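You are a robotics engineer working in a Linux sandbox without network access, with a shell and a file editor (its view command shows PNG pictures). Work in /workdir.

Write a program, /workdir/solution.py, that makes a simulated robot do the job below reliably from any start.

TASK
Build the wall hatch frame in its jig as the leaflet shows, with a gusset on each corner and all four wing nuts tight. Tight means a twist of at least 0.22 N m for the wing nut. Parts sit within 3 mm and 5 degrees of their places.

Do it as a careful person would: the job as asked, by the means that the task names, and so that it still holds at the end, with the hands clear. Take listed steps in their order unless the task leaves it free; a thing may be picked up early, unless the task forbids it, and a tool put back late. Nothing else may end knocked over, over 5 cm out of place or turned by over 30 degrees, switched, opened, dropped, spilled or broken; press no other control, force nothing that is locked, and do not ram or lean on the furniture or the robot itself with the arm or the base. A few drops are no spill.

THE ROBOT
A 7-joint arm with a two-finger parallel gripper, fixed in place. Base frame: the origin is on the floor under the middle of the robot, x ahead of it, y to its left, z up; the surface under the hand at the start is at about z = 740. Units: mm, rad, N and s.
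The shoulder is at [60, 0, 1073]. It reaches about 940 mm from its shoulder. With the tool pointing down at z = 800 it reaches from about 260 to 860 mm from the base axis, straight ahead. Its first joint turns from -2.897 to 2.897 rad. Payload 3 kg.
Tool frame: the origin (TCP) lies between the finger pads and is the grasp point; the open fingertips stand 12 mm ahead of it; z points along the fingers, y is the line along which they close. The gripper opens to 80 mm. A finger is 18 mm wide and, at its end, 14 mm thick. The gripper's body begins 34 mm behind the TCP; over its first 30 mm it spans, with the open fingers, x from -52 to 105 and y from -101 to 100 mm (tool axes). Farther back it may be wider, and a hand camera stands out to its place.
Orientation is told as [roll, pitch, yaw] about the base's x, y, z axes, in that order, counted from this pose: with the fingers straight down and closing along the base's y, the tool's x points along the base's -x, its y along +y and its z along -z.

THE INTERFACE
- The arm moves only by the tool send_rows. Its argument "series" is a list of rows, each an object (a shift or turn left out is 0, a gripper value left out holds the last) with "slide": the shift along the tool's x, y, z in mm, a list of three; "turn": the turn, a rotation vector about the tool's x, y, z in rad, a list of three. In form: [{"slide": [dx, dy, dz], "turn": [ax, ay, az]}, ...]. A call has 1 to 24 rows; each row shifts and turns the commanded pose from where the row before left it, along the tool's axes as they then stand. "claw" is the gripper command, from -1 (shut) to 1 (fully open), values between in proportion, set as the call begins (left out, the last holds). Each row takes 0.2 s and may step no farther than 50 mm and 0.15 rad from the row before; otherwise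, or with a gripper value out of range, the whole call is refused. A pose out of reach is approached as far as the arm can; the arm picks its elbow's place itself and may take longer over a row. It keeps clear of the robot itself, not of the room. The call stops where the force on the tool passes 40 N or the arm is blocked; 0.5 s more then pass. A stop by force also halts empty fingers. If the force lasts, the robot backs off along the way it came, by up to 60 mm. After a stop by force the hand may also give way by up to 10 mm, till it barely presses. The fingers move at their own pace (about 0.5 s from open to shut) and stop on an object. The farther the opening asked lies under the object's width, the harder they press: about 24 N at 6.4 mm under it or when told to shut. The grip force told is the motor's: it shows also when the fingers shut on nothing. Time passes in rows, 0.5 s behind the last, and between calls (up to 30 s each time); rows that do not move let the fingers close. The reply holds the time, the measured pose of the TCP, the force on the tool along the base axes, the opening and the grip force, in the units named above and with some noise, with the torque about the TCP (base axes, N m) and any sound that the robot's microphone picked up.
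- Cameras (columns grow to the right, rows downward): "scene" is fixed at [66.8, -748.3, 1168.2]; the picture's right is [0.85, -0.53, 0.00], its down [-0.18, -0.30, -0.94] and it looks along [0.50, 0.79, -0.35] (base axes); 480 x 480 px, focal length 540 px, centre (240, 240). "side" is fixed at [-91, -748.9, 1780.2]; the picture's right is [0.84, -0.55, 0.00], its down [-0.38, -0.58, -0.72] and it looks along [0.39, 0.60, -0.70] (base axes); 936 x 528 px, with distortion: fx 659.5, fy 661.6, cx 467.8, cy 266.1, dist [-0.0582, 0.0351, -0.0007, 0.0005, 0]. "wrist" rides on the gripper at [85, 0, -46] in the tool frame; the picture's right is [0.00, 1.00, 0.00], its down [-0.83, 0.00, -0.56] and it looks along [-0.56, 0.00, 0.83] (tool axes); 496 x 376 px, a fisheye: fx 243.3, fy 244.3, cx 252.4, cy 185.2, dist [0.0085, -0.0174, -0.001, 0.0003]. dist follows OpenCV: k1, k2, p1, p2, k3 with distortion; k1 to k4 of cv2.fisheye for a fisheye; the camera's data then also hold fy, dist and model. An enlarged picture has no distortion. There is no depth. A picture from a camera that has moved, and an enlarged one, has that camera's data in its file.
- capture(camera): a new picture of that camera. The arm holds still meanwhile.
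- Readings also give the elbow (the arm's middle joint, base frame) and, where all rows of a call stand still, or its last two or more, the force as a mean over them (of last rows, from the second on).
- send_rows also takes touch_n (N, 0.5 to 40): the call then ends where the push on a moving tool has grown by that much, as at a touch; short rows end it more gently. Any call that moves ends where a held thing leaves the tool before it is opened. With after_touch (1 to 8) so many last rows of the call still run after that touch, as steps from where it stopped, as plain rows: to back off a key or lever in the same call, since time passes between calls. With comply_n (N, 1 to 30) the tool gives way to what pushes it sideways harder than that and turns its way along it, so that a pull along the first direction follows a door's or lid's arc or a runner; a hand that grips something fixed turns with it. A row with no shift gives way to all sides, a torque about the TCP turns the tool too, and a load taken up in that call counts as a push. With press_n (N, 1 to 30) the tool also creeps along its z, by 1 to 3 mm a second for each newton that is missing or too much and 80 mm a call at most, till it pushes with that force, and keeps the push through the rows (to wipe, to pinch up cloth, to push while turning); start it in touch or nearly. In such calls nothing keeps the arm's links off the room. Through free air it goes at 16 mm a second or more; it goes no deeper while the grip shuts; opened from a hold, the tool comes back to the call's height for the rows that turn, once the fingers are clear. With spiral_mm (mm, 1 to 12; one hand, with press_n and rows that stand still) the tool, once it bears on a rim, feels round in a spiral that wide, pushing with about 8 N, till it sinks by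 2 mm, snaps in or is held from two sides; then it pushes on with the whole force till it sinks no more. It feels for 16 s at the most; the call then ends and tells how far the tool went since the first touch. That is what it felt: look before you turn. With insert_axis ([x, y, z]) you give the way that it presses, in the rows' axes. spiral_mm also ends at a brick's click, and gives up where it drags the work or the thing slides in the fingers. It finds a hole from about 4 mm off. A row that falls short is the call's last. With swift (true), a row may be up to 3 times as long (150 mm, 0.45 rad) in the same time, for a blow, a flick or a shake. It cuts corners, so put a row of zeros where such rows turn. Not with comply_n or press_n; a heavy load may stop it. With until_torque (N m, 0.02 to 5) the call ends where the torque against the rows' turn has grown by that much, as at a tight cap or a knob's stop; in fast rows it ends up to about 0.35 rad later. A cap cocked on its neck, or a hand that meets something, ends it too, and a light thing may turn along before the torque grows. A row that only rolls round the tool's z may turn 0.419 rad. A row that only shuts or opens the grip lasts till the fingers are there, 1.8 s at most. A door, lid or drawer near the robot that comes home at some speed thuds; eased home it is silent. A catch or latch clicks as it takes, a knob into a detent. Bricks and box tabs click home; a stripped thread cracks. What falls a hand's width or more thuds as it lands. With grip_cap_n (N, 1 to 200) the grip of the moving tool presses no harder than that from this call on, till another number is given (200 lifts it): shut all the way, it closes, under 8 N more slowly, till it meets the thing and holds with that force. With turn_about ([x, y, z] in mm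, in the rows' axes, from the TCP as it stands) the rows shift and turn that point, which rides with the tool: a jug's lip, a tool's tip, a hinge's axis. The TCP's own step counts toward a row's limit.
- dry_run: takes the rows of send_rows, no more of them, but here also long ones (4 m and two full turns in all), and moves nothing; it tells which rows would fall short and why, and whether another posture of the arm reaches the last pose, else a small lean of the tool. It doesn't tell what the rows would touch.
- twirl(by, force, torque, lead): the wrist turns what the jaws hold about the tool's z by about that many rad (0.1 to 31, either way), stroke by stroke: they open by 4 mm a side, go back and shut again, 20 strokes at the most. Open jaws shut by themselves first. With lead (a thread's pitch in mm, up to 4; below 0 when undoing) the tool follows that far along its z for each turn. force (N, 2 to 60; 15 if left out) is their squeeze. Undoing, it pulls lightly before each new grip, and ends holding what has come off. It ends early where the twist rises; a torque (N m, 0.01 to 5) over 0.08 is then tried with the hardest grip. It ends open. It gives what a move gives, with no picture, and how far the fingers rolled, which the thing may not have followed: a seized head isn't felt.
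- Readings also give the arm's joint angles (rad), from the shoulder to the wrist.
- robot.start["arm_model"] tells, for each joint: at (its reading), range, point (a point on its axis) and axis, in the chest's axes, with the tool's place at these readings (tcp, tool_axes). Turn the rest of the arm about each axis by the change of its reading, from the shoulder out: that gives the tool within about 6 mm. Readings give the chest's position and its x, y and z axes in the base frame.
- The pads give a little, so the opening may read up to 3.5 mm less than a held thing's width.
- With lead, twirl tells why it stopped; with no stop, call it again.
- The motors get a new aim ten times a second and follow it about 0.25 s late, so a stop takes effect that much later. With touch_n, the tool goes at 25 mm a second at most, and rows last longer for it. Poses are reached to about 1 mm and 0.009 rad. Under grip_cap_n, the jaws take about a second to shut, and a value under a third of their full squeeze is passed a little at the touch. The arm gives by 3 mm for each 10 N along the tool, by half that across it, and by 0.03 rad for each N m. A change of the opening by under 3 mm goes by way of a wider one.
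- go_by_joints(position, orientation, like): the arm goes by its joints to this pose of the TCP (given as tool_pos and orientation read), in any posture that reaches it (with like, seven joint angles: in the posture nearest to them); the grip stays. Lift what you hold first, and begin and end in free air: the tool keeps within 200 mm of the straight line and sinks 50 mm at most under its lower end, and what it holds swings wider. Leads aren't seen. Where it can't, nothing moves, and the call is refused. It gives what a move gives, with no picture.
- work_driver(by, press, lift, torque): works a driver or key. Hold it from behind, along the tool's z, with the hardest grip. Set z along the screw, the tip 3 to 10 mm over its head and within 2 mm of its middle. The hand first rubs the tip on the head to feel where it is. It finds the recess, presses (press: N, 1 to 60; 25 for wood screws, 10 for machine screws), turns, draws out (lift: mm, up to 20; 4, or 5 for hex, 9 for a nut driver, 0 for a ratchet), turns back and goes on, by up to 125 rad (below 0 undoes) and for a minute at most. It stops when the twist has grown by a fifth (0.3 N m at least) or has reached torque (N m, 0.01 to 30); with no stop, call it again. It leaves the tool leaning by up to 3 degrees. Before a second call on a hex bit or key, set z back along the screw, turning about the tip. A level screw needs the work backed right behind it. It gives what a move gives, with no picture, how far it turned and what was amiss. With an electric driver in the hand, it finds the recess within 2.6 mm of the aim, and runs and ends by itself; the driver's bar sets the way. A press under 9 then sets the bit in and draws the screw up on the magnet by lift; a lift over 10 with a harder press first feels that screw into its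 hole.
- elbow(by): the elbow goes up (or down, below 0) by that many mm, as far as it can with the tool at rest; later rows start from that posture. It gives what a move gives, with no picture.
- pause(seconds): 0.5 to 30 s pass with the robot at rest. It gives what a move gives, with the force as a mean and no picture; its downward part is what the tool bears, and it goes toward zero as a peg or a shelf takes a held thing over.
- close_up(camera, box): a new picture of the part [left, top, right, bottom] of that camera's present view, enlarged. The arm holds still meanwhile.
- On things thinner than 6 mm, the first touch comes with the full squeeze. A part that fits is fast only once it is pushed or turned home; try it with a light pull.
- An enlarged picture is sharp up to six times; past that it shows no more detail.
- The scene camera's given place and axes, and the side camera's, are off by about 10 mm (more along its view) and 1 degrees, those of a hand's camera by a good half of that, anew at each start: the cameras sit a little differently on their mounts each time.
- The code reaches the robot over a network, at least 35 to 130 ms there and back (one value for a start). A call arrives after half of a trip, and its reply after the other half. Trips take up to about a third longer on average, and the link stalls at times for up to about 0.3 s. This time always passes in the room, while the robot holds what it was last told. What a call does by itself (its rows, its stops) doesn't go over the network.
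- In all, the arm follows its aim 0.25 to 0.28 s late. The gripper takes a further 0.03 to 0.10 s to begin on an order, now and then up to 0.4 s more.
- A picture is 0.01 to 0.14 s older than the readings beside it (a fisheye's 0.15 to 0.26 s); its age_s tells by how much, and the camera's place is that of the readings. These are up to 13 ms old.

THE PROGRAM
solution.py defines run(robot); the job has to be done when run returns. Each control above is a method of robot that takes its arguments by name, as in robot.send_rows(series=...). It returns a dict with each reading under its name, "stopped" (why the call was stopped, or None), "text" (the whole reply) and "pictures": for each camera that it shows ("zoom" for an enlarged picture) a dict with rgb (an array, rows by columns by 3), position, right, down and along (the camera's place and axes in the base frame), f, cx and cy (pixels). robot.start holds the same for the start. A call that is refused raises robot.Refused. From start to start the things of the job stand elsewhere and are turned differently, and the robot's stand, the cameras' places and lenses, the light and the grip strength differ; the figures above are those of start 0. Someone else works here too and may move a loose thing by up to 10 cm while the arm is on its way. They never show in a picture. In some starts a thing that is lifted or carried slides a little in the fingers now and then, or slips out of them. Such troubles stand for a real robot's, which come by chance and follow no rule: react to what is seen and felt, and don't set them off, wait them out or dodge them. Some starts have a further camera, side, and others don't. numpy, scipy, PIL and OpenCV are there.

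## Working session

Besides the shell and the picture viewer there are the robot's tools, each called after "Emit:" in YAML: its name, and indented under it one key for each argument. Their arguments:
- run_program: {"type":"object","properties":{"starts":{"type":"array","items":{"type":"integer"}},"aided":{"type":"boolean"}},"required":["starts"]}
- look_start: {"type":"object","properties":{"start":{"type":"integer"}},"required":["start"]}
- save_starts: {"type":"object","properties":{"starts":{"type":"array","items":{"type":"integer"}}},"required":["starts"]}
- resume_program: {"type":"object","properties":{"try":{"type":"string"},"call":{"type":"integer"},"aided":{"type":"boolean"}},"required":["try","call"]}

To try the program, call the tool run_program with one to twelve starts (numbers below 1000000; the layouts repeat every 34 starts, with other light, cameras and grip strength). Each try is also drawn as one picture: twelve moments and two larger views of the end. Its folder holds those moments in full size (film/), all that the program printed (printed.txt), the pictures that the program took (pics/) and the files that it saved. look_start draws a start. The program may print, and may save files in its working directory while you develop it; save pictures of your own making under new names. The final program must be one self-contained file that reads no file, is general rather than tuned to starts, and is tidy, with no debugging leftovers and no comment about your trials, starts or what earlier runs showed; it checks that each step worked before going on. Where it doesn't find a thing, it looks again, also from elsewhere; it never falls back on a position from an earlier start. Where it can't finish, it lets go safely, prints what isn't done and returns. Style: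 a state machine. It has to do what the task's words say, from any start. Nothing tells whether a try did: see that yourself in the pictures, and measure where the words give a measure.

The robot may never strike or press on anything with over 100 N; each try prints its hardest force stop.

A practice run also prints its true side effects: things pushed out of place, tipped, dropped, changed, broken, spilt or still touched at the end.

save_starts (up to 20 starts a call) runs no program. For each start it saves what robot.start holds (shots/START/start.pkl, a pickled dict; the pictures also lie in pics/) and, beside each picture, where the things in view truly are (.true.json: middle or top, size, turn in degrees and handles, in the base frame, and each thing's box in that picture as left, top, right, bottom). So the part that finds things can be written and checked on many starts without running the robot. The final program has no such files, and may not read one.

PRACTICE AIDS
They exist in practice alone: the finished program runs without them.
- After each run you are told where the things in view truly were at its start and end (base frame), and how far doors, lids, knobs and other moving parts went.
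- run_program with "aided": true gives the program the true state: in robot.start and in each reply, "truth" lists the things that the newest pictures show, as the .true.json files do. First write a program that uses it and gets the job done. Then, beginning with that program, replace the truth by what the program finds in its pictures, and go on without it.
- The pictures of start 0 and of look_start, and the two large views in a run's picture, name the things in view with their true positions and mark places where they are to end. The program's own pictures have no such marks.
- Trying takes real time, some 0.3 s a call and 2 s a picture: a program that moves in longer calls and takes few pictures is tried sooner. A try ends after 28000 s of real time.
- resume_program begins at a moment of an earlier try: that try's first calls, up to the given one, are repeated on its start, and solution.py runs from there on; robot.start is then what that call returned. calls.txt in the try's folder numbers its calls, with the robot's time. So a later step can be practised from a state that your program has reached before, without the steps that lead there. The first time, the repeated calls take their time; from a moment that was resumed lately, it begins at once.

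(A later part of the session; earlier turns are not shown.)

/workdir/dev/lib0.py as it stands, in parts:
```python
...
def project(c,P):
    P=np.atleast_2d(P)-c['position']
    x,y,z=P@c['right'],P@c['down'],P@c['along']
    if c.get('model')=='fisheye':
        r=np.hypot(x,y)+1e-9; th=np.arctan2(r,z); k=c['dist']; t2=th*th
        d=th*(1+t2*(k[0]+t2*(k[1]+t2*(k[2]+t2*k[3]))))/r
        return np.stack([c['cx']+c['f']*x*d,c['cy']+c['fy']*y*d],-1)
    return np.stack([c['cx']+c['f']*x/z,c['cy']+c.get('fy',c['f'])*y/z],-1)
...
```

View /workdir/dev/m.png

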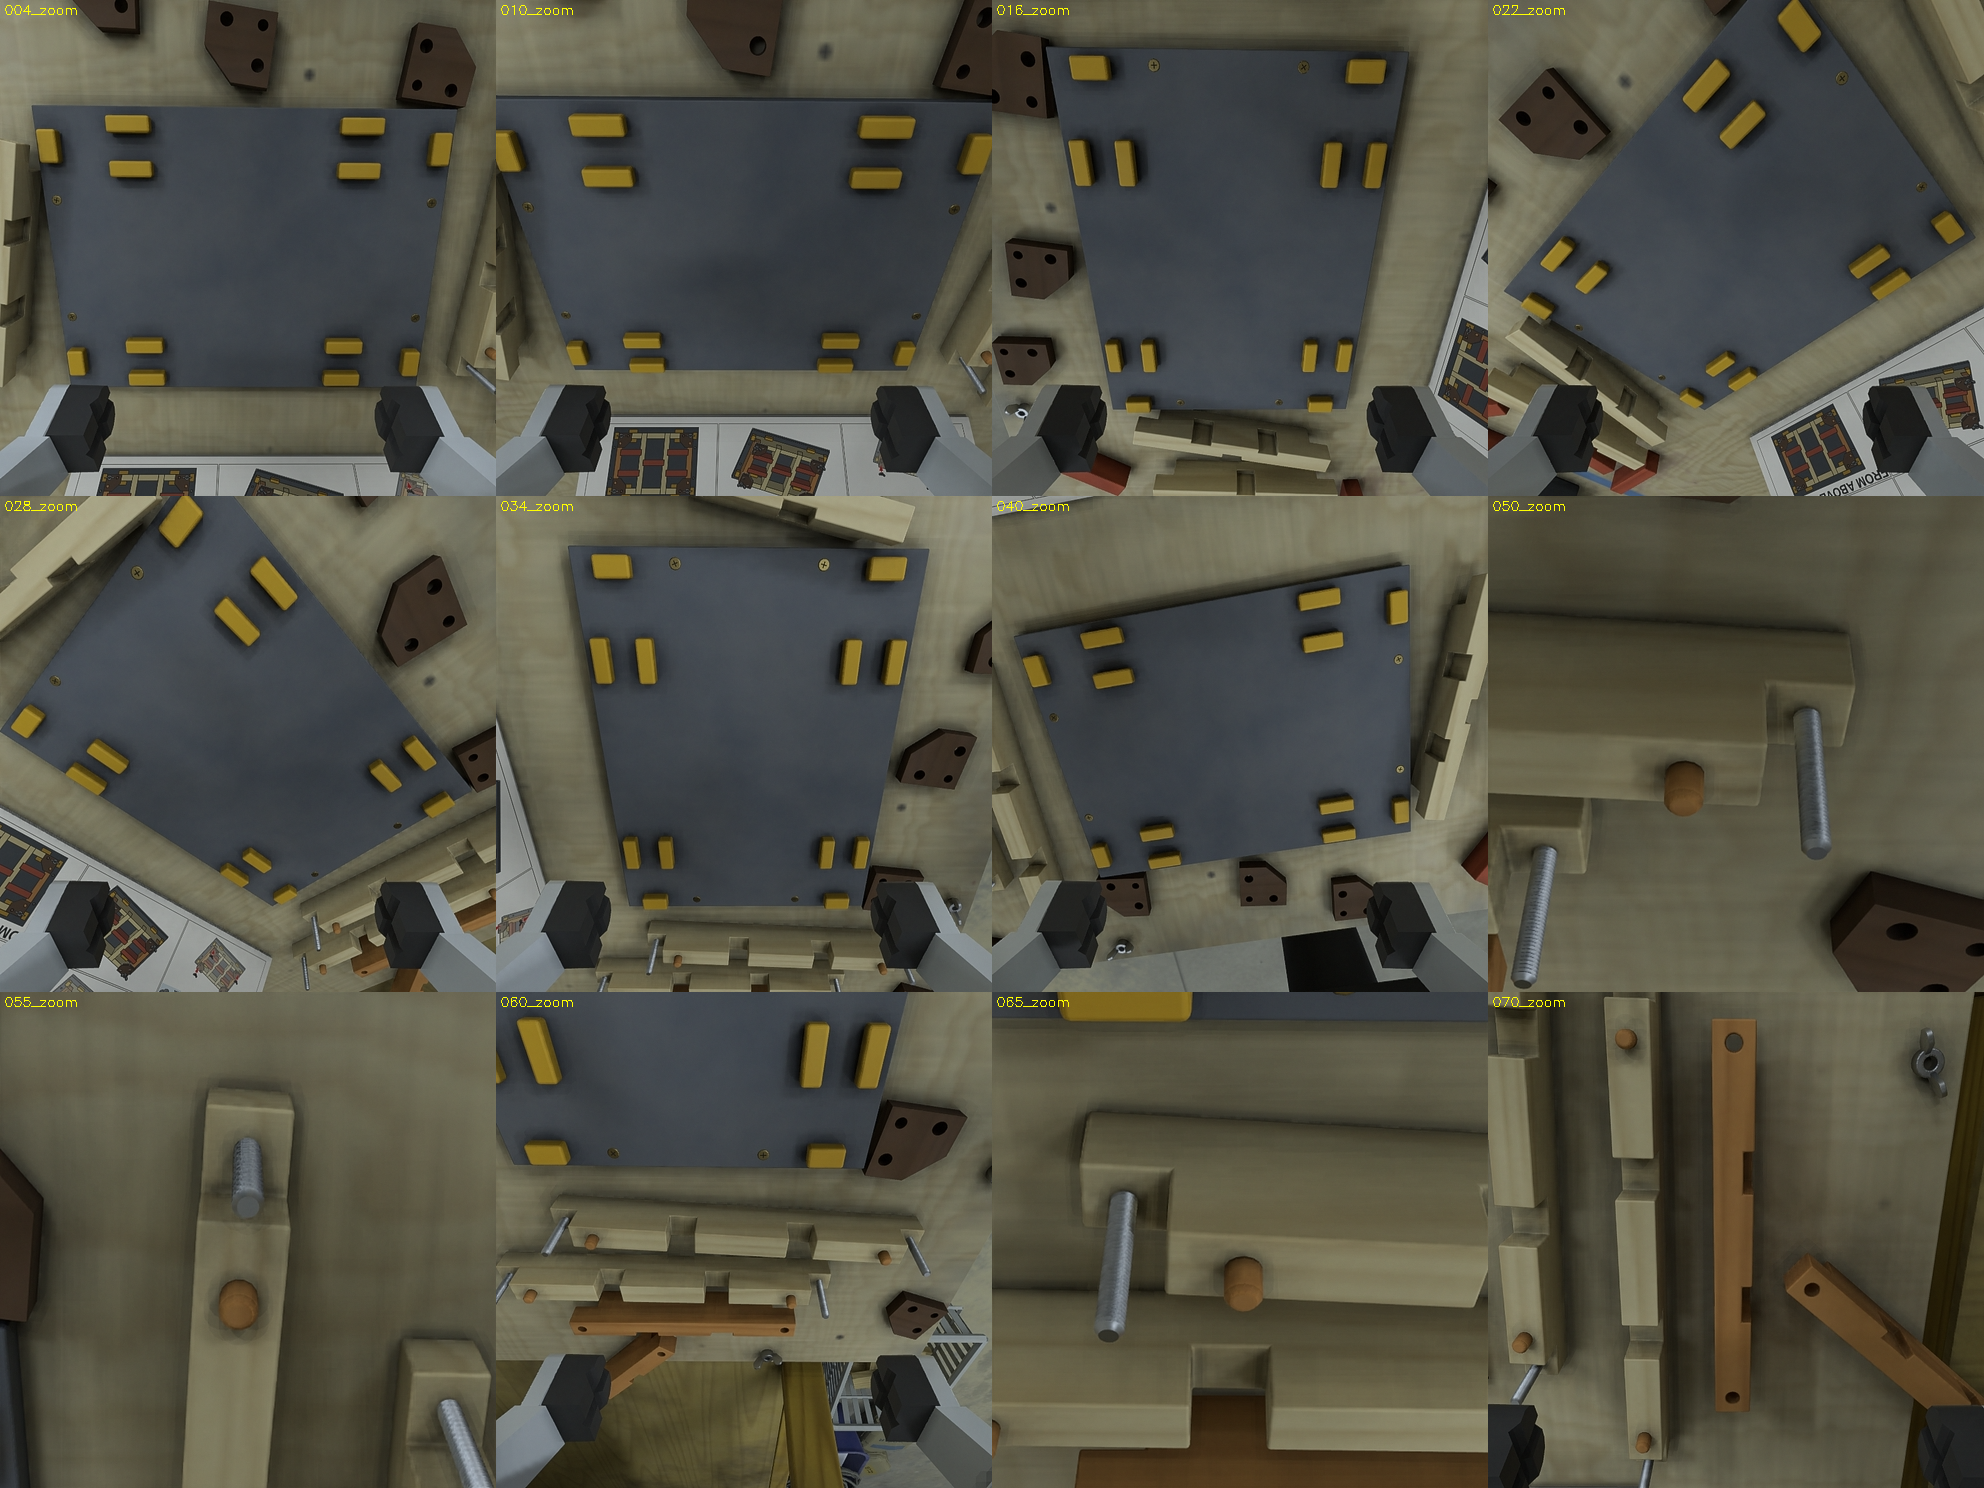

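View /workdir/dev/m2.png

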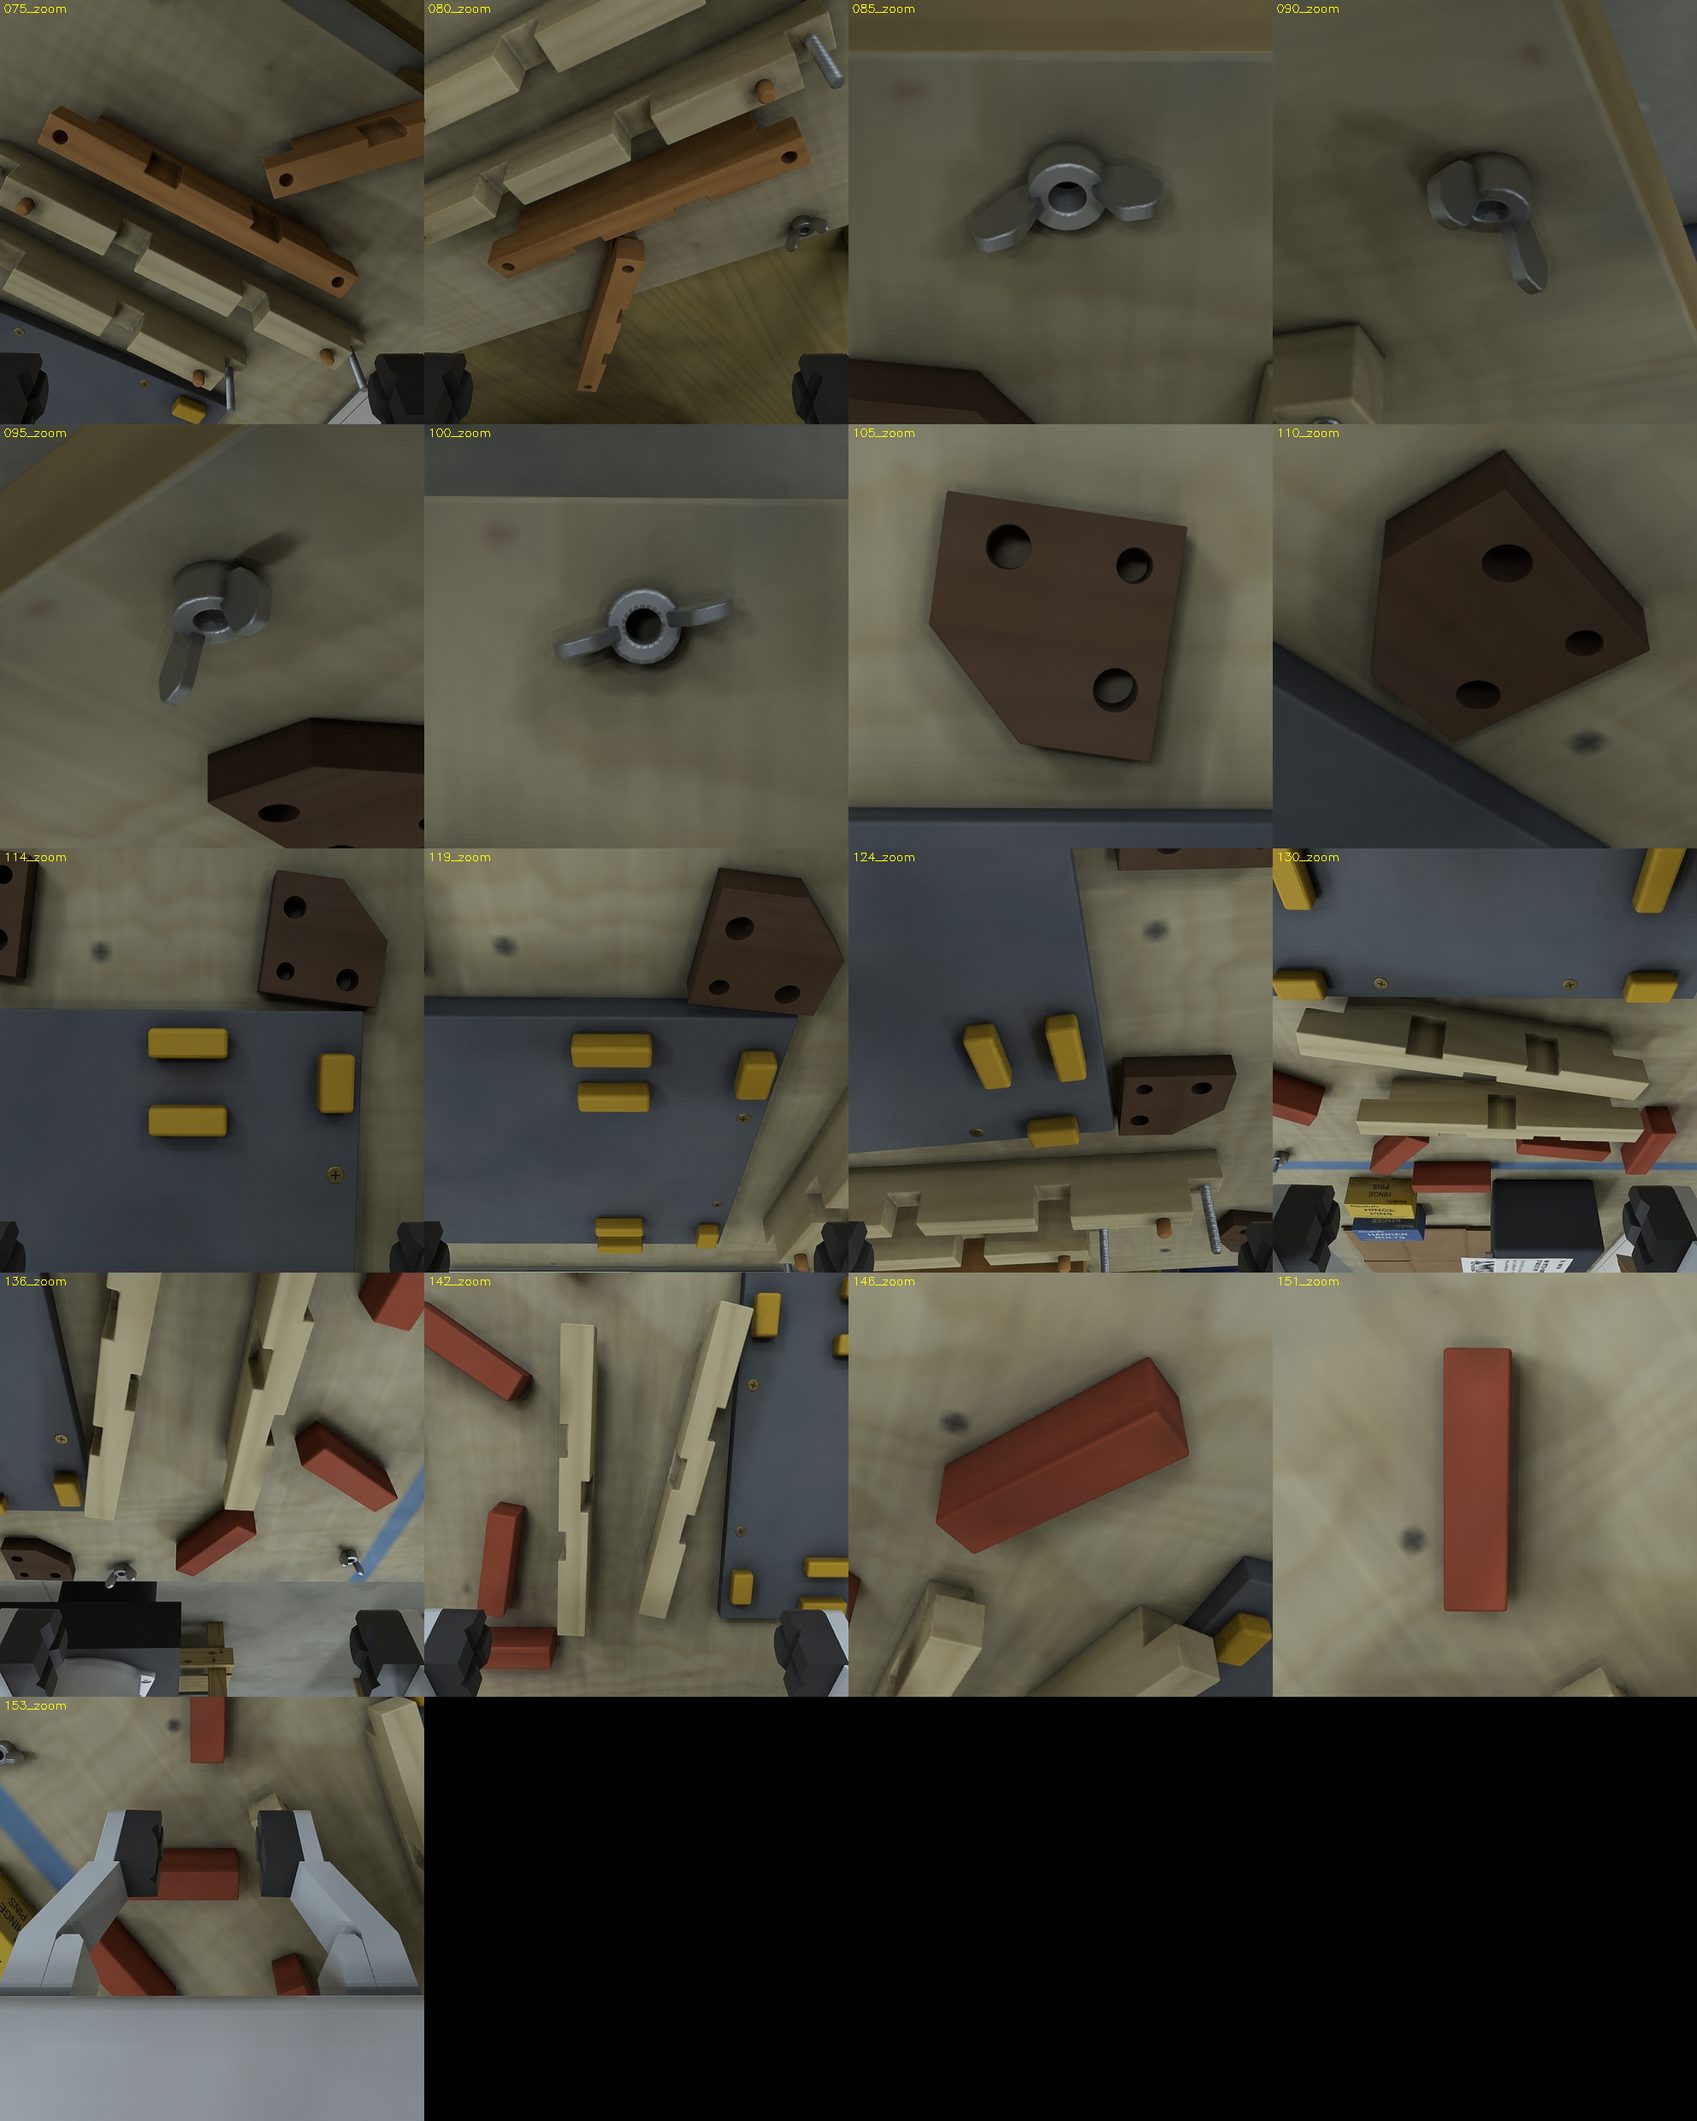

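```bash
cd /workdir; cat > dev/g0.py <<'E'
import sys; sys.path.insert(0,'dev')
from lib0 import *
from scipy.optimize import least_squares
D=pickle.load(open('runs/005_start0/geo0.pkl','rb'))
def corr(c,x):
    A=np.stack([c['right'],c['down'],c['along']],1)
    u,_,vt=np.linalg.svd(A);A=u@vt
    B=A@Rot.from_rotvec(x[3:6]).as_matrix()
    d=dict(c); d['position']=c['position']+A@x[:3]; d['right'],d['down'],d['along']=B.T
    if len(x)>6: d['f']=c['f']*(1+x[6])
    if 'fy' in c and len(x)>6: d['fy']=c['fy']*(1+x[6])
    return d
def back(c,uv,z):
    uv=np.atleast_2d(uv)
    d=np.outer((uv[:,0]-c['cx'])/c['f'],c['right'])+np.outer((uv[:,1]-c['cy'])/c['f'],c['down'])+c['along']
    return c['position']+d*((z-c['position'][2])/d[:,2])[:,None]
def blobs(im):
    f=im.astype(np.float32); y=(f[...,0]+f[...,1])/2-f[...,2]
    s=y/(f.sum(2)/3+10)
    m=(s>0.55).astype(np.uint8)
    n,l,st,ce=cv2.connectedComponentsWithStats(m)
    return [(ce[i],st[i]) for i in range(1,n) if st[i,4]>100 and st[i,0]>1 and st[i,1]>1 and st[i,0]+st[i,2]<495]
if __name__=='__main__':
    for d in D[:3]:
        c=d['pic']; A=np.stack([c['right'],c['down'],c['along']],1)
        print(d['R'].T@(c['position']-d['p']),(d['R'].T@A).round(4).T.tolist(),c['f'],c['cx'],c['cy'])
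    V=[d['pic'] for d in D if d['tag']=='jig']
    P=np.array([back(V[0],b[0],753)[0] for b in blobs(V[0]['rgb'])]); print(P.round(1))
    obs=[]
    for i,c in enumerate(V):
        for ce,st in blobs(c['rgb']):
            p=back(c,ce,753)[0]; k=np.argmin(np.linalg.norm(P-p,axis=1))
            if np.linalg.norm(P[k]-p)<15: obs.append((i,k,ce))
    def res(x):
        Q=x[7:].reshape(-1,3); C=[corr(c,x[:7]) for c in V]
        return np.concatenate([project(C[i],Q[k])[0]-ce for i,k,ce in obs])
    r=least_squares(res,np.r_[np.zeros(7),P.ravel()],loss='soft_l1',f_scale=0.3,x_scale=np.r_[1,1,1,.003,.003,.003,.003,np.ones(P.size)])
    print(len(obs),r.x[:7].round(4),np.median(abs(r.fun)),abs(r.fun).max()); Q=r.x[7:].reshape(-1,3);print(Q.round(2))
    for i in range(len(V)):
        e=np.array([r.fun.reshape(-1,2)[j] for j,o in enumerate(obs) if o[0]==i]); print(i,len(e),np.median(e,0).round(2),e.std(0).round(2))
    c=Q.mean(0); u,s,vt=np.linalg.svd(Q-c); print(c,vt,((Q-c)@vt.T).round(2))
    np.save('dev/cal0.npy',r.x[:7])
E
python3 dev/g0.py
```

```text
[ 84.74101881   0.19210424 -46.0519579 ] [[-0.0017, 1.0, 0.0005], [-0.8259, -0.0012, -0.5637], [-0.5637, -0.0014, 0.8259]] 371.9 248.7 271.0
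[ 84.74101881   0.19210424 -46.0519579 ] [[-0.0016, 1.0, 0.0005], [-0.8259, -0.0011, -0.5638], [-0.5638, -0.0014, 0.8259]] 243.3 252.4 185.2
[ 84.89334873   0.24559813 -46.03030548] [[-0.0018, 1.0, 0.001], [-0.8256, -0.0009, -0.5644], [-0.5644, -0.0019, 0.8256]] 371.9 248.7 271.0
[[477.7   9.  753. ]
 [479.4 177.2 753. ]
 [492.5 -50.2 753. ]
 [495.3 235.3 753. ]
 [508.6   8.7 753. ]
 [510.4 176.7 753. ]
 [652.5   7.6 753. ]
 [653.7 175.3 753. ]
 [667.1 -51.5 753. ]
 [668.8 233.  753. ]
 [683.2   7.4 753. ]
 [684.5 175.  753. ]]
80 [ 4.40600e-01 -1.96460e+00 -1.34347e+01 -9.00000e-03  9.00000e-03
 -4.70000e-03  7.30000e-03] 0.1424951623271511 0.7079290631398294
[[475.23   9.28 755.77]
 [475.81 182.   755.68]
 [490.95 -50.39 756.45]
 [491.91 241.68 756.33]
 [506.95   9.15 755.82]
 [507.66 181.81 755.82]
 [654.68   8.75 756.19]
 [655.41 181.34 756.03]
 [669.94 -51.14 756.55]
 [671.07 241.03 756.18]
 [686.27   8.69 756.4 ]
 [687.09 181.14 756.18]]
0 12 [-0.18 -0.01] [0.21 0.17]
1 10 [0.17 0.04] [0.15 0.2 ]
2 12 [0.09 0.12] [0.22 0.16]
3 11 [-0.01  0.02] [0.26 0.12]
4 11 [ 0.22 -0.03] [0.29 0.07]
5 12 [ 0.02 -0.13] [0.11 0.2 ]
6 12 [-0.3  -0.04] [0.28 0.31]
[581.07952191  95.27872271 756.11657279] [[ 4.44846592e-03  9.99989810e-01 -7.68216421e-04]
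 [-9.99988850e-01  4.44724148e-03 -1.58829979e-03]
 [ 1.58486716e-03 -7.75273353e-04 -9.99998444e-01]] [[-8.6470e+01  1.0547e+02  2.4000e-01]
 [ 8.6250e+01  1.0566e+02  2.0000e-01]
 [-1.4607e+02  8.9480e+01 -3.6000e-01]
 [ 1.4601e+02  8.9820e+01 -4.7000e-01]
 [-8.6460e+01  7.3750e+01  2.5000e-01]
 [ 8.6210e+01  7.3800e+01  1.1000e-01]
 [-8.6210e+01 -7.3980e+01  1.1000e-01]
 [ 8.6390e+01 -7.3940e+01  1.4000e-01]
 [-1.4602e+02 -8.9510e+01 -1.8000e-01]
 [ 1.4615e+02 -8.9340e+01 -3.0000e-02]
 [-8.6120e+01 -1.0558e+02 -5.0000e-02]
 [ 8.6330e+01 -1.0562e+02  4.0000e-02]]
```

```bash
cd /workdir; python3 - <<'E'
import json,glob
for s in range(17):
    T={}
    for c in ('scene','wrist','side'):
        try: d=json.load(open(f'shots/{s}/pics/000_{c}.true.json'))
        except: print(s,'no',c); continue
        for t in d['things']: T[(t['name'],tuple(t['centre']))]=t
    from collections import Counter
    print(s,dict(Counter(k[0][:9] for k in T)),set(t['foot_top_z'][0] for t in T.values()),set(t['tilt'] for t in T.values()),set(tuple(t['size']) for t in T.values()))
E
cat > dev/vis0.py <<'E'
import numpy as np, cv2, pickle
from scipy.spatial.transform import Rotation as Rot
def pose(p=(0,0,0),yaw=0.):
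    T=np.eye(4); c,s=np.cos(yaw),np.sin(yaw); T[:2,:2]=[[c,-s],[s,c]]; T[:3,3]=p; return T
def step(x):
    T=np.eye(4); T[:3,:3]=Rot.from_rotvec(x[3:6]).as_matrix(); T[:3,3]=x[:3]; return T
inv=np.linalg.inv
def move(T,P): return P@T[:3,:3].T+T[:3,3]
class Shape:
    def __init__(s): s.E=[]; s.solids=[]; s.posts=[]; s.tags=[]
    def edge(s,a,b,n1,n2,r,convex=True,tag=None,n=None):
        a,b=np.array(a,float),np.array(b,float); L=np.linalg.norm(b-a)
        n=n or max(2,int(round(L/4)))
        m=min(1.5,L/4)/L
        for f in m+(1-2*m)*(np.arange(n)+.5)/n:
            s.E.append(np.r_[a+(b-a)*f,(b-a)/L,n1,n2,r,convex]); s.tags.append(tag)
    def ring(s,x,y,z,r,n=12,tag=None):
        for t in np.arange(n)*2*np.pi/n:
            c,sn=np.cos(t),np.sin(t)
            s.E.append(np.r_[x+r*c,y+r*sn,z,-sn,c,0,0,0,1,0,0,1,0,1]); s.tags.append(tag)
    def boxes(s,add,cut=(),r=0.5,tag=''):
        B=np.array(list(add)+list(cut),float).reshape(-1,3,2)
        g=[np.unique(B[:,k]) for k in range(3)]
        mid=np.stack(np.meshgrid(*[(a[1:]+a[:-1])/2 for a in g],indexing='ij'),-1)
        ins=[((mid>b[:,0])&(mid<b[:,1])).all(-1) for b in B]
        occ=np.any(ins[:len(add)],0)
        if cut: occ&=~np.any(ins[len(add):],0)
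        for i in np.argwhere(occ): s.solids.append([[g[k][i[k]],g[k][i[k]+1]] for k in range(3)])
        O=np.pad(occ,1); I=np.eye(3)
        for k in range(3):
            u,v=(k+1)%3,(k+2)%3; Q=O.transpose(k,u,v)
            for i in range(len(g[u])):
                for j in range(len(g[v])):
                    run=[tuple(Q[m+1,i:i+2,j:j+2].ravel()) for m in range(len(g[k])-1)]+[None]
                    m0=0
                    for m in range(1,len(run)):
                        if run[m]!=run[m0]:
                            q=np.array(run[m0]).reshape(2,2)
                            if q.sum() in (1,3):
                                cv=q.sum()==1
                                a,b=np.argwhere(q==cv)[0]; sg=1 if cv else -1
                                base=I[u]*g[u][i]+I[v]*g[v][j]
                                s.edge(base+I[k]*g[k][m0],base+I[k]*g[k][m],I[u]*(1-2*a)*sg,I[v]*(1-2*b)*sg,r*cv,cv,tag=(tag,'xyz'[k],round(g[k][m0],1),round(g[k][m],1),'xyz'[u],round(g[u][i],2),'xyz'[v],round(g[v][j],2)))
                            m0=m
        return s
    def done(s):
        s.E=np.array(s.E); s.solids=np.array(s.solids,float).reshape(-1,3,2); return s
    def samples(s,eye):
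        E=s.E; P,T,n1,n2,r=E[:,:3],E[:,3:6],E[:,6:9],E[:,9:12],E[:,12:13]
        v=eye-P; v/=np.linalg.norm(v,axis=1,keepdims=True)
        a,b=(v*n1).sum(1),(v*n2).sum(1)
        ok=np.where(E[:,13]>0,np.maximum(a,b)>0.1,np.minimum(a,b)>0.1)
        sil=np.cross(T,v); sil/=np.linalg.norm(sil,axis=1,keepdims=True)+1e-9
        m=n1+n2; sil*=np.sign((sil*m).sum(1,keepdims=True))
        out=np.where((np.minimum(a,b)>0)[:,None],m/np.linalg.norm(m,axis=1,keepdims=True),sil)
        P=P+r*(out-m)
        idx=np.nonzero(ok)[0]; P,T=P[ok],T[ok]; crease=(np.minimum(a,b)>0)[ok]
        for k,(x,y,rad,z0,z1) in enumerate(s.posts):
            d=np.array([y-eye[1],eye[0]-x,0]); d/=np.linalg.norm(d)
            zs=np.arange(z0,z1+.01,2.)
            for sg in (-1,1):
                P=np.vstack([P,np.array([x,y,0])+sg*rad*d+np.outer(zs,[0,0,1])]); T=np.vstack([T,np.tile([0,0,1.],(len(zs),1))]); idx=np.r_[idx,np.full(len(zs),-1-k)]; crease=np.r_[crease,np.zeros(len(zs),bool)]
        return P,T,idx,crease
    def hides(s,eye,P,m=0.6):
        if not len(s.solids): return np.zeros(len(P),bool)
        d=eye-P; L=np.linalg.norm(d,axis=1,keepdims=True); d=d/L; d[abs(d)<1e-9]=1e-9
        t=(s.solids[None]-P[:,None,:,None])/d[:,None,:,None]
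        lo,hi=t.min(-1).max(-1),t.max(-1).min(-1)
        return ((np.minimum(hi,L)-np.maximum(lo,1.5))>m).any(1)
class View:
    def __init__(s,pic,tool=None):
        A=np.stack([pic['right'],pic['down'],pic['along']],1); u,_,vt=np.linalg.svd(A)
        s.told=np.eye(4); s.told[:3,:3]=u@vt; s.told[:3,3]=pic['position']
        s.f0=pic['f']; s.c0=np.array([pic['cx'],pic['cy']]); s.rgb=pic['rgb']; s.tool=tool
        s.img=cv2.GaussianBlur(np.log(pic['rgb'].astype(np.float32)+12),(0,0),0.7)
        s.calibrate(np.zeros(8))
    def calibrate(s,x):
        s.T=s.told@step(x); s.f=s.f0*(1+x[6]); s.c=s.c0-0.5+(x[7] if len(x)>7 else 0); s.Ti=inv(s.T); s.eye=s.T[:3,3]
    def px(s,P):
        Q=move(s.Ti,P); return Q[...,:2]/np.maximum(Q[...,2:],1)*s.f+s.c
    def back(s,uv,z):
        d=np.c_[(np.atleast_2d(uv)-s.c)/s.f,np.ones(len(np.atleast_2d(uv)))]@s.T[:3,:3].T
        return s.eye+d*((z-s.eye[2])/d[:,2])[:,None]
def finger_mask(v,uv):
    n=(uv-v.c)/v.f
    return (n[:,1]>0.28)&(abs(n[:,0])>0.31)|(n[:,1]>0.62)
def match(v,sh,T,reach,others=(),skipcrease=False):
    eye=move(inv(T),v.eye); P,Tn,idx,cr=sh.samples(eye)
    ok=~sh.hides(eye,P); W=move(T,P)
    for o,To in others: ok&=~o.hides(move(inv(To),v.eye),move(inv(To),W))
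    uv=v.px(W); ok&=(uv>4).all(1)&(uv<491).all(1)&~finger_mask(v,uv)
    if skipcrease: ok&=~cr
    t=v.px(move(T,P+Tn*.5))-uv; L=np.linalg.norm(t,axis=1); mm=move(v.Ti,W)[:,2]/v.f
    ok&=L*mm>0.15
    P,uv,t,idx,mm=P[ok],uv[ok],t[ok]/L[ok,None],idx[ok],mm[ok]
    if not len(P): return None
    n=np.c_[-t[:,1],t[:,0]]
    R=max(reach/np.median(mm),1.5); o=np.arange(-np.ceil(R)-1,np.ceil(R)+1.01,.5)
    prof=0
    for k in (-1,0,1):
        g=(uv[:,None]+n[:,None]*o[None,:,None]+t[:,None]*k*np.where(idx>=0,1,1)[:,None,None]).astype(np.float32)
        prof=prof+cv2.remap(v.img,g[...,0],g[...,1],cv2.INTER_CUBIC,borderMode=cv2.BORDER_REPLICATE)/3
    prof=np.exp(prof); 
    g=np.linalg.norm(prof[:,2:]-prof[:,:-2],axis=2)/prof.mean((1,2))[:,None]; o=o[1:-1]
    pk=(g[:,1:-1]>=g[:,:-2])&(g[:,1:-1]>g[:,2:])
    sc=np.where(pk,g[:,1:-1]*np.exp(-.5*(o[1:-1]/R)**2*2),0); j=sc.argmax(1)+1; i=np.arange(len(P))
    a,b,c=g[i,j-1],g[i,j],g[i,j+1]
    off=o[j]+.25*(a-c)/np.minimum(a-2*b+c,-1e-6)
    good=(sc.max(1)>0.03)
    return dict(P=P[good],uv=(uv+n*off[:,None])[good],n=n[good],idx=idx[good],w=np.minimum(b/0.15,1)[good],mm=mm[good],tot=len(P),off=off[good])
def draw(v,items,scale=2):
    im=cv2.resize(np.clip(v.rgb[...,::-1]*1.4,0,255).astype(np.uint8),None,fx=scale,fy=scale,interpolation=cv2.INTER_CUBIC)
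    for sh,T in items:
        eye=move(inv(T),v.eye); P,_,_,_=sh.samples(eye); P=P[~sh.hides(eye,P)]
        for u in (v.px(move(T,P))+.5)*scale-.5:
            if abs(u).max()<5000: cv2.circle(im,tuple(np.round(u*8).astype(int)),8,(0,255,0),-1,cv2.LINE_AA,3)
    return im
E
cat > dev/g1.py <<'E'
import sys; sys.path.insert(0,'dev')
from vis0 import *
from scipy.optimize import least_squares
D=pickle.load(open('runs/005_start0/geo0.pkl','rb'))
V=[View(d['pic']) for d in D if d['tag'] in('jig','cleat','inner','rail')]
names='L W T cx cl ci co cw ch ex ew el ey sx sy r r2'.split()
def jig(q):
    L,W,T,cx,cl,ci,co,cw,ch,ex,ew,el,ey,sx,sy,r,r2=q
    s=Shape(); 
    def box(b,r,n):
        s0=len(s.E)
        s.boxes([b],r=r)
    s.edge=lambda a,b,n1,n2,r,convex=True,tag=None,n=None: Shape.edge(s,a,b,n1,n2,r,convex,tag,n=40 if np.linalg.norm(np.subtract(a,b))>100 else 4)
    s.boxes([[-L,L,-W,W,-T,0]],r=r2)
    for a in (-1,1):
        for b in (-1,1):
            for c in (ci,co): s.boxes([[a*cx-cl,a*cx+cl,b*c-cw,b*c+cw,-3,ch]],r=r)
            s.boxes([[a*ex-ew,a*ex+ew,b*ey-el,b*ey+el,-3,ch]],r=r)
    return s.done()
q=np.array([156,116,10,87,15,74.5,106.5,5,8,147.3,6,11,90.4,148,55,1.5,0.5])
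cal=np.r_[np.load('dev/cal0.npy'),0]; cal[2]=-10
T=pose([581.1,95.3,752],np.pi/2-0.0044)
for it,reach in enumerate((4,3,2,1.5,1,1,.7,.7)):
    for v in V: v.calibrate(cal)
    sh=jig(q); M=[match(v,sh,T,reach,skipcrease=True) for v in V]
    def res(x,q=q,T=T):
        sh=jig(q+x[14:]); out=[]
        for v,m in zip(V,M):
            if m is None: continue
            v.calibrate(x[:8]); Tn=T@step(x[8:14]); eye=move(inv(Tn),v.eye)
            E=sh.E[m['idx']]; P,Tg,n1,n2,r=E[:,:3],E[:,3:6],E[:,6:9],E[:,9:12],E[:,12:13]
            vv=eye-P; sil=np.cross(Tg,vv); sil/=np.linalg.norm(sil,axis=1,keepdims=True); mm=n1+n2; sil*=np.sign((sil*mm).sum(1,keepdims=True))
            P=P+r*(sil-mm)
            out.append(((v.px(move(Tn,P))-m['uv'])*m['n']).sum(1)*m['w'])
        return np.r_[np.concatenate(out),x[14:]*.3]
    r=least_squares(res,np.r_[cal,np.zeros(6+len(q))],loss='cauchy',f_scale=0.4,x_scale='jac',max_nfev=8)
    cal=r.x[:8]; T=T@step(r.x[8:14]); q=q+r.x[14:]
    print(cal.round(4),T[:3,3].round(2),Rot.from_matrix(T[:3,:3]).as_euler('xyz').round(4),np.median(abs(r.fun)).round(3))
print(dict(zip(names,q.round(2).tolist())))
for v in V: v.calibrate(cal)
sh=jig(q)
cv2.imwrite('dev/m.png',np.hstack([draw(V[i],[(sh,T)]) for i in (0,12)]))
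np.save('dev/cal0.npy',cal[:7]); pickle.dump((cal,T,q),open('dev/jig0.pkl','wb'))
E
time python3 dev/g1.py
```

```text
0 {'notched r': 2, 'drilled e': 2, 'grooved i': 2, 'short blo': 5, 'corner gu': 4, 'wing nut': 1} {740.0} {0} {(200.0, 19.0, 38.0), (50.0, 50.0, 12.0), (34.0, 14.0, 18.0), (77.0, 19.0, 26.0), (280.0, 19.0, 57.0)}
1 {'notched r': 2, 'drilled e': 2, 'grooved i': 2, 'short blo': 5, 'corner gu': 4, 'wing nut': 1} {740.0} {0} {(200.0, 19.0, 38.0), (50.0, 50.0, 12.0), (34.0, 14.0, 18.0), (77.0, 19.0, 26.0), (280.0, 19.0, 57.0)}
2 {'notched r': 2, 'drilled e': 2, 'grooved i': 2, 'short blo': 5, 'corner gu': 4, 'wing nut': 1} {740.0} {0} {(200.0, 19.0, 38.0), (50.0, 50.0, 12.0), (34.0, 14.0, 18.0), (77.0, 19.0, 26.0), (280.0, 19.0, 57.0)}
3 {'notched r': 2, 'drilled e': 2, 'grooved i': 2, 'short blo': 5, 'corner gu': 4, 'wing nut': 1} {740.0} {0} {(200.0, 19.0, 38.0), (50.0, 50.0, 12.0), (34.0, 14.0, 18.0), (77.0, 19.0, 26.0), (280.0, 19.0, 57.0)}
4 {'notched r': 2, 'drilled e': 2, 'grooved i': 2, 'short blo': 5, 'corner gu': 4, 'wing nut': 1} {740.0} {0} {(200.0, 19.0, 38.0), (50.0, 50.0, 12.0), (34.0, 14.0, 18.0), (77.0, 19.0, 26.0), (280.0, 19.0, 57.0)}
5 {'notched r': 2, 'drilled e': 2, 'grooved i': 2, 'short blo': 5, 'corner gu': 4, 'wing nut': 1} {740.0} {0} {(200.0, 19.0, 38.0), (50.0, 50.0, 12.0), (34.0, 14.0, 18.0), (77.0, 19.0, 26.0), (280.0, 19.0, 57.0)}
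6 {'notched r': 2, 'drilled e': 2, 'grooved i': 2, 'short blo': 5, 'corner gu': 4, 'wing nut': 1} {740.0} {0} {(200.0, 19.0, 38.0), (50.0, 50.0, 12.0), (34.0, 14.0, 18.0), (77.0, 19.0, 26.0), (280.0, 19.0, 57.0)}
7 {'notched r': 2, 'drilled e': 2, 'grooved i': 2, 'short blo': 5, 'corner gu': 4, 'wing nut': 1} {740.0} {0} {(200.0, 19.0, 38.0), (50.0, 50.0, 12.0), (34.0, 14.0, 18.0), (77.0, 19.0, 26.0), (280.0, 19.0, 57.0)}
8 {'notched r': 2, 'drilled e': 2, 'grooved i': 2, 'short blo': 5, 'corner gu': 4, 'wing nut': 1} {740.0} {0} {(200.0, 19.0, 38.0), (50.0, 50.0, 12.0), (34.0, 14.0, 18.0), (77.0, 19.0, 26.0), (280.0, 19.0, 57.0)}
9 {'notched r': 2, 'drilled e': 2, 'grooved i': 2, 'short blo': 5, 'corner gu': 4, 'wing nut': 1} {740.0} {0} {(200.0, 19.0, 38.0), (50.0, 50.0, 12.0), (34.0, 14.0, 18.0), (77.0, 19.0, 26.0), (280.0, 19.0, 57.0)}
10 {'notched r': 2, 'drilled e': 2, 'grooved i': 2, 'short blo': 5, 'corner gu': 4, 'wing nut': 1} {740.0} {0} {(200.0, 19.0, 38.0), (50.0, 50.0, 12.0), (34.0, 14.0, 18.0), (77.0, 19.0, 26.0), (280.0, 19.0, 57.0)}
11 {'notched r': 2, 'drilled e': 2, 'grooved i': 2, 'short blo': 5, 'corner gu': 4, 'wing nut': 1} {740.0} {0} {(200.0, 19.0, 38.0), (50.0, 50.0, 12.0), (34.0, 14.0, 18.0), (77.0, 19.0, 26.0), (280.0, 19.0, 57.0)}
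12 {'notched r': 2, 'drilled e': 2, 'grooved i': 2, 'short blo': 5, 'corner gu': 4, 'wing nut': 1} {740.0} {0} {(200.0, 19.0, 38.0), (50.0, 50.0, 12.0), (34.0, 14.0, 18.0), (77.0, 19.0, 26.0), (280.0, 19.0, 57.0)}
13 {'notched r': 2, 'drilled e': 2, 'grooved i': 2, 'short blo': 5, 'corner gu': 4, 'wing nut': 1} {740.0} {0} {(200.0, 19.0, 38.0), (50.0, 50.0, 12.0), (34.0, 14.0, 18.0), (77.0, 19.0, 26.0), (280.0, 19.0, 57.0)}
14 {'notched r': 2, 'drilled e': 2, 'grooved i': 2, 'short blo': 5, 'corner gu': 4, 'wing nut': 1} {740.0} {0} {(200.0, 19.0, 38.0), (50.0, 50.0, 12.0), (34.0, 14.0, 18.0), (77.0, 19.0, 26.0), (280.0, 19.0, 57.0)}
15 {'notched r': 2, 'drilled e': 2, 'grooved i': 2, 'short blo': 5, 'corner gu': 4, 'wing nut': 1} {740.0} {0} {(200.0, 19.0, 38.0), (50.0, 50.0, 12.0), (34.0, 14.0, 18.0), (77.0, 19.0, 26.0), (280.0, 19.0, 57.0)}
16 {'notched r': 2, 'drilled e': 2, 'grooved i': 2, 'short blo': 5, 'corner gu': 4, 'wing nut': 1} {740.0} {0} {(200.0, 19.0, 38.0), (50.0, 50.0, 12.0), (34.0, 14.0, 18.0), (77.0, 19.0, 26.0), (280.0, 19.0, 57.0)}
[-6.44300e-01 -3.29620e+00 -1.31239e+01 -1.15000e-02  1.12000e-02
 -7.00000e-03 -3.00000e-04  4.34000e-02] [580.44  95.11 756.63] [-2.8000e-03  2.0000e-04  1.5698e+00] 0.382Traceback (most recent call last):
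  File "/workdir/dev/g1.py", line 36, in <module>
    r=least_squares(res,np.r_[cal,np.zeros(6+len(q))],loss='cauchy',f_scale=0.4,x_scale='jac',max_nfev=8)
    return func(*args, **kwargs)
    result = trf(vector_fun.fun, vector_fun.jac, x0, f0, J0, lb, ub, ftol, xtol,
                 gtol, max_nfev, x_scale, loss_function, tr_solver,
                 tr_options.copy(), verbose, callback=callback_wrapped)
    return trf_no_bounds(
        fun, jac, x0, f0, J0, ftol, xtol, gtol, max_nfev, x_scale,
        loss_function, tr_solver, tr_options, verbose, callback=callback)
    f_new = fun(x_new)
    self._update_fun()
    ~~~~~~~~~~~~~~~~^^
    self.f = self.fun_wrapped(xp_copy(self.x))
             ~~~~~~~~~~~~~~~~^^^^^^^^^^^^^^^^^
    return np.atleast_1d(self.fun(x))
                         ~~~~~~~~^^^
    return self.f(x, *self.args, **self.kwargs)
           ~~~~~~^^^^^^^^^^^^^^^^^^^^^^^^^^^^^^
  File "/workdir/dev/g1.py", line 31, in res
    E=sh.E[m['idx']]; P,Tg,n1,n2,r=E[:,:3],E[:,3:6],E[:,6:9],E[:,9:12],E[:,12:13]
      ~~~~^^^^^^^^^^
IndexError: index 340 is out of bounds for axis 0 with size 336

real	0m5.195s
user	0m5.849s
sys	0m0.149s
```

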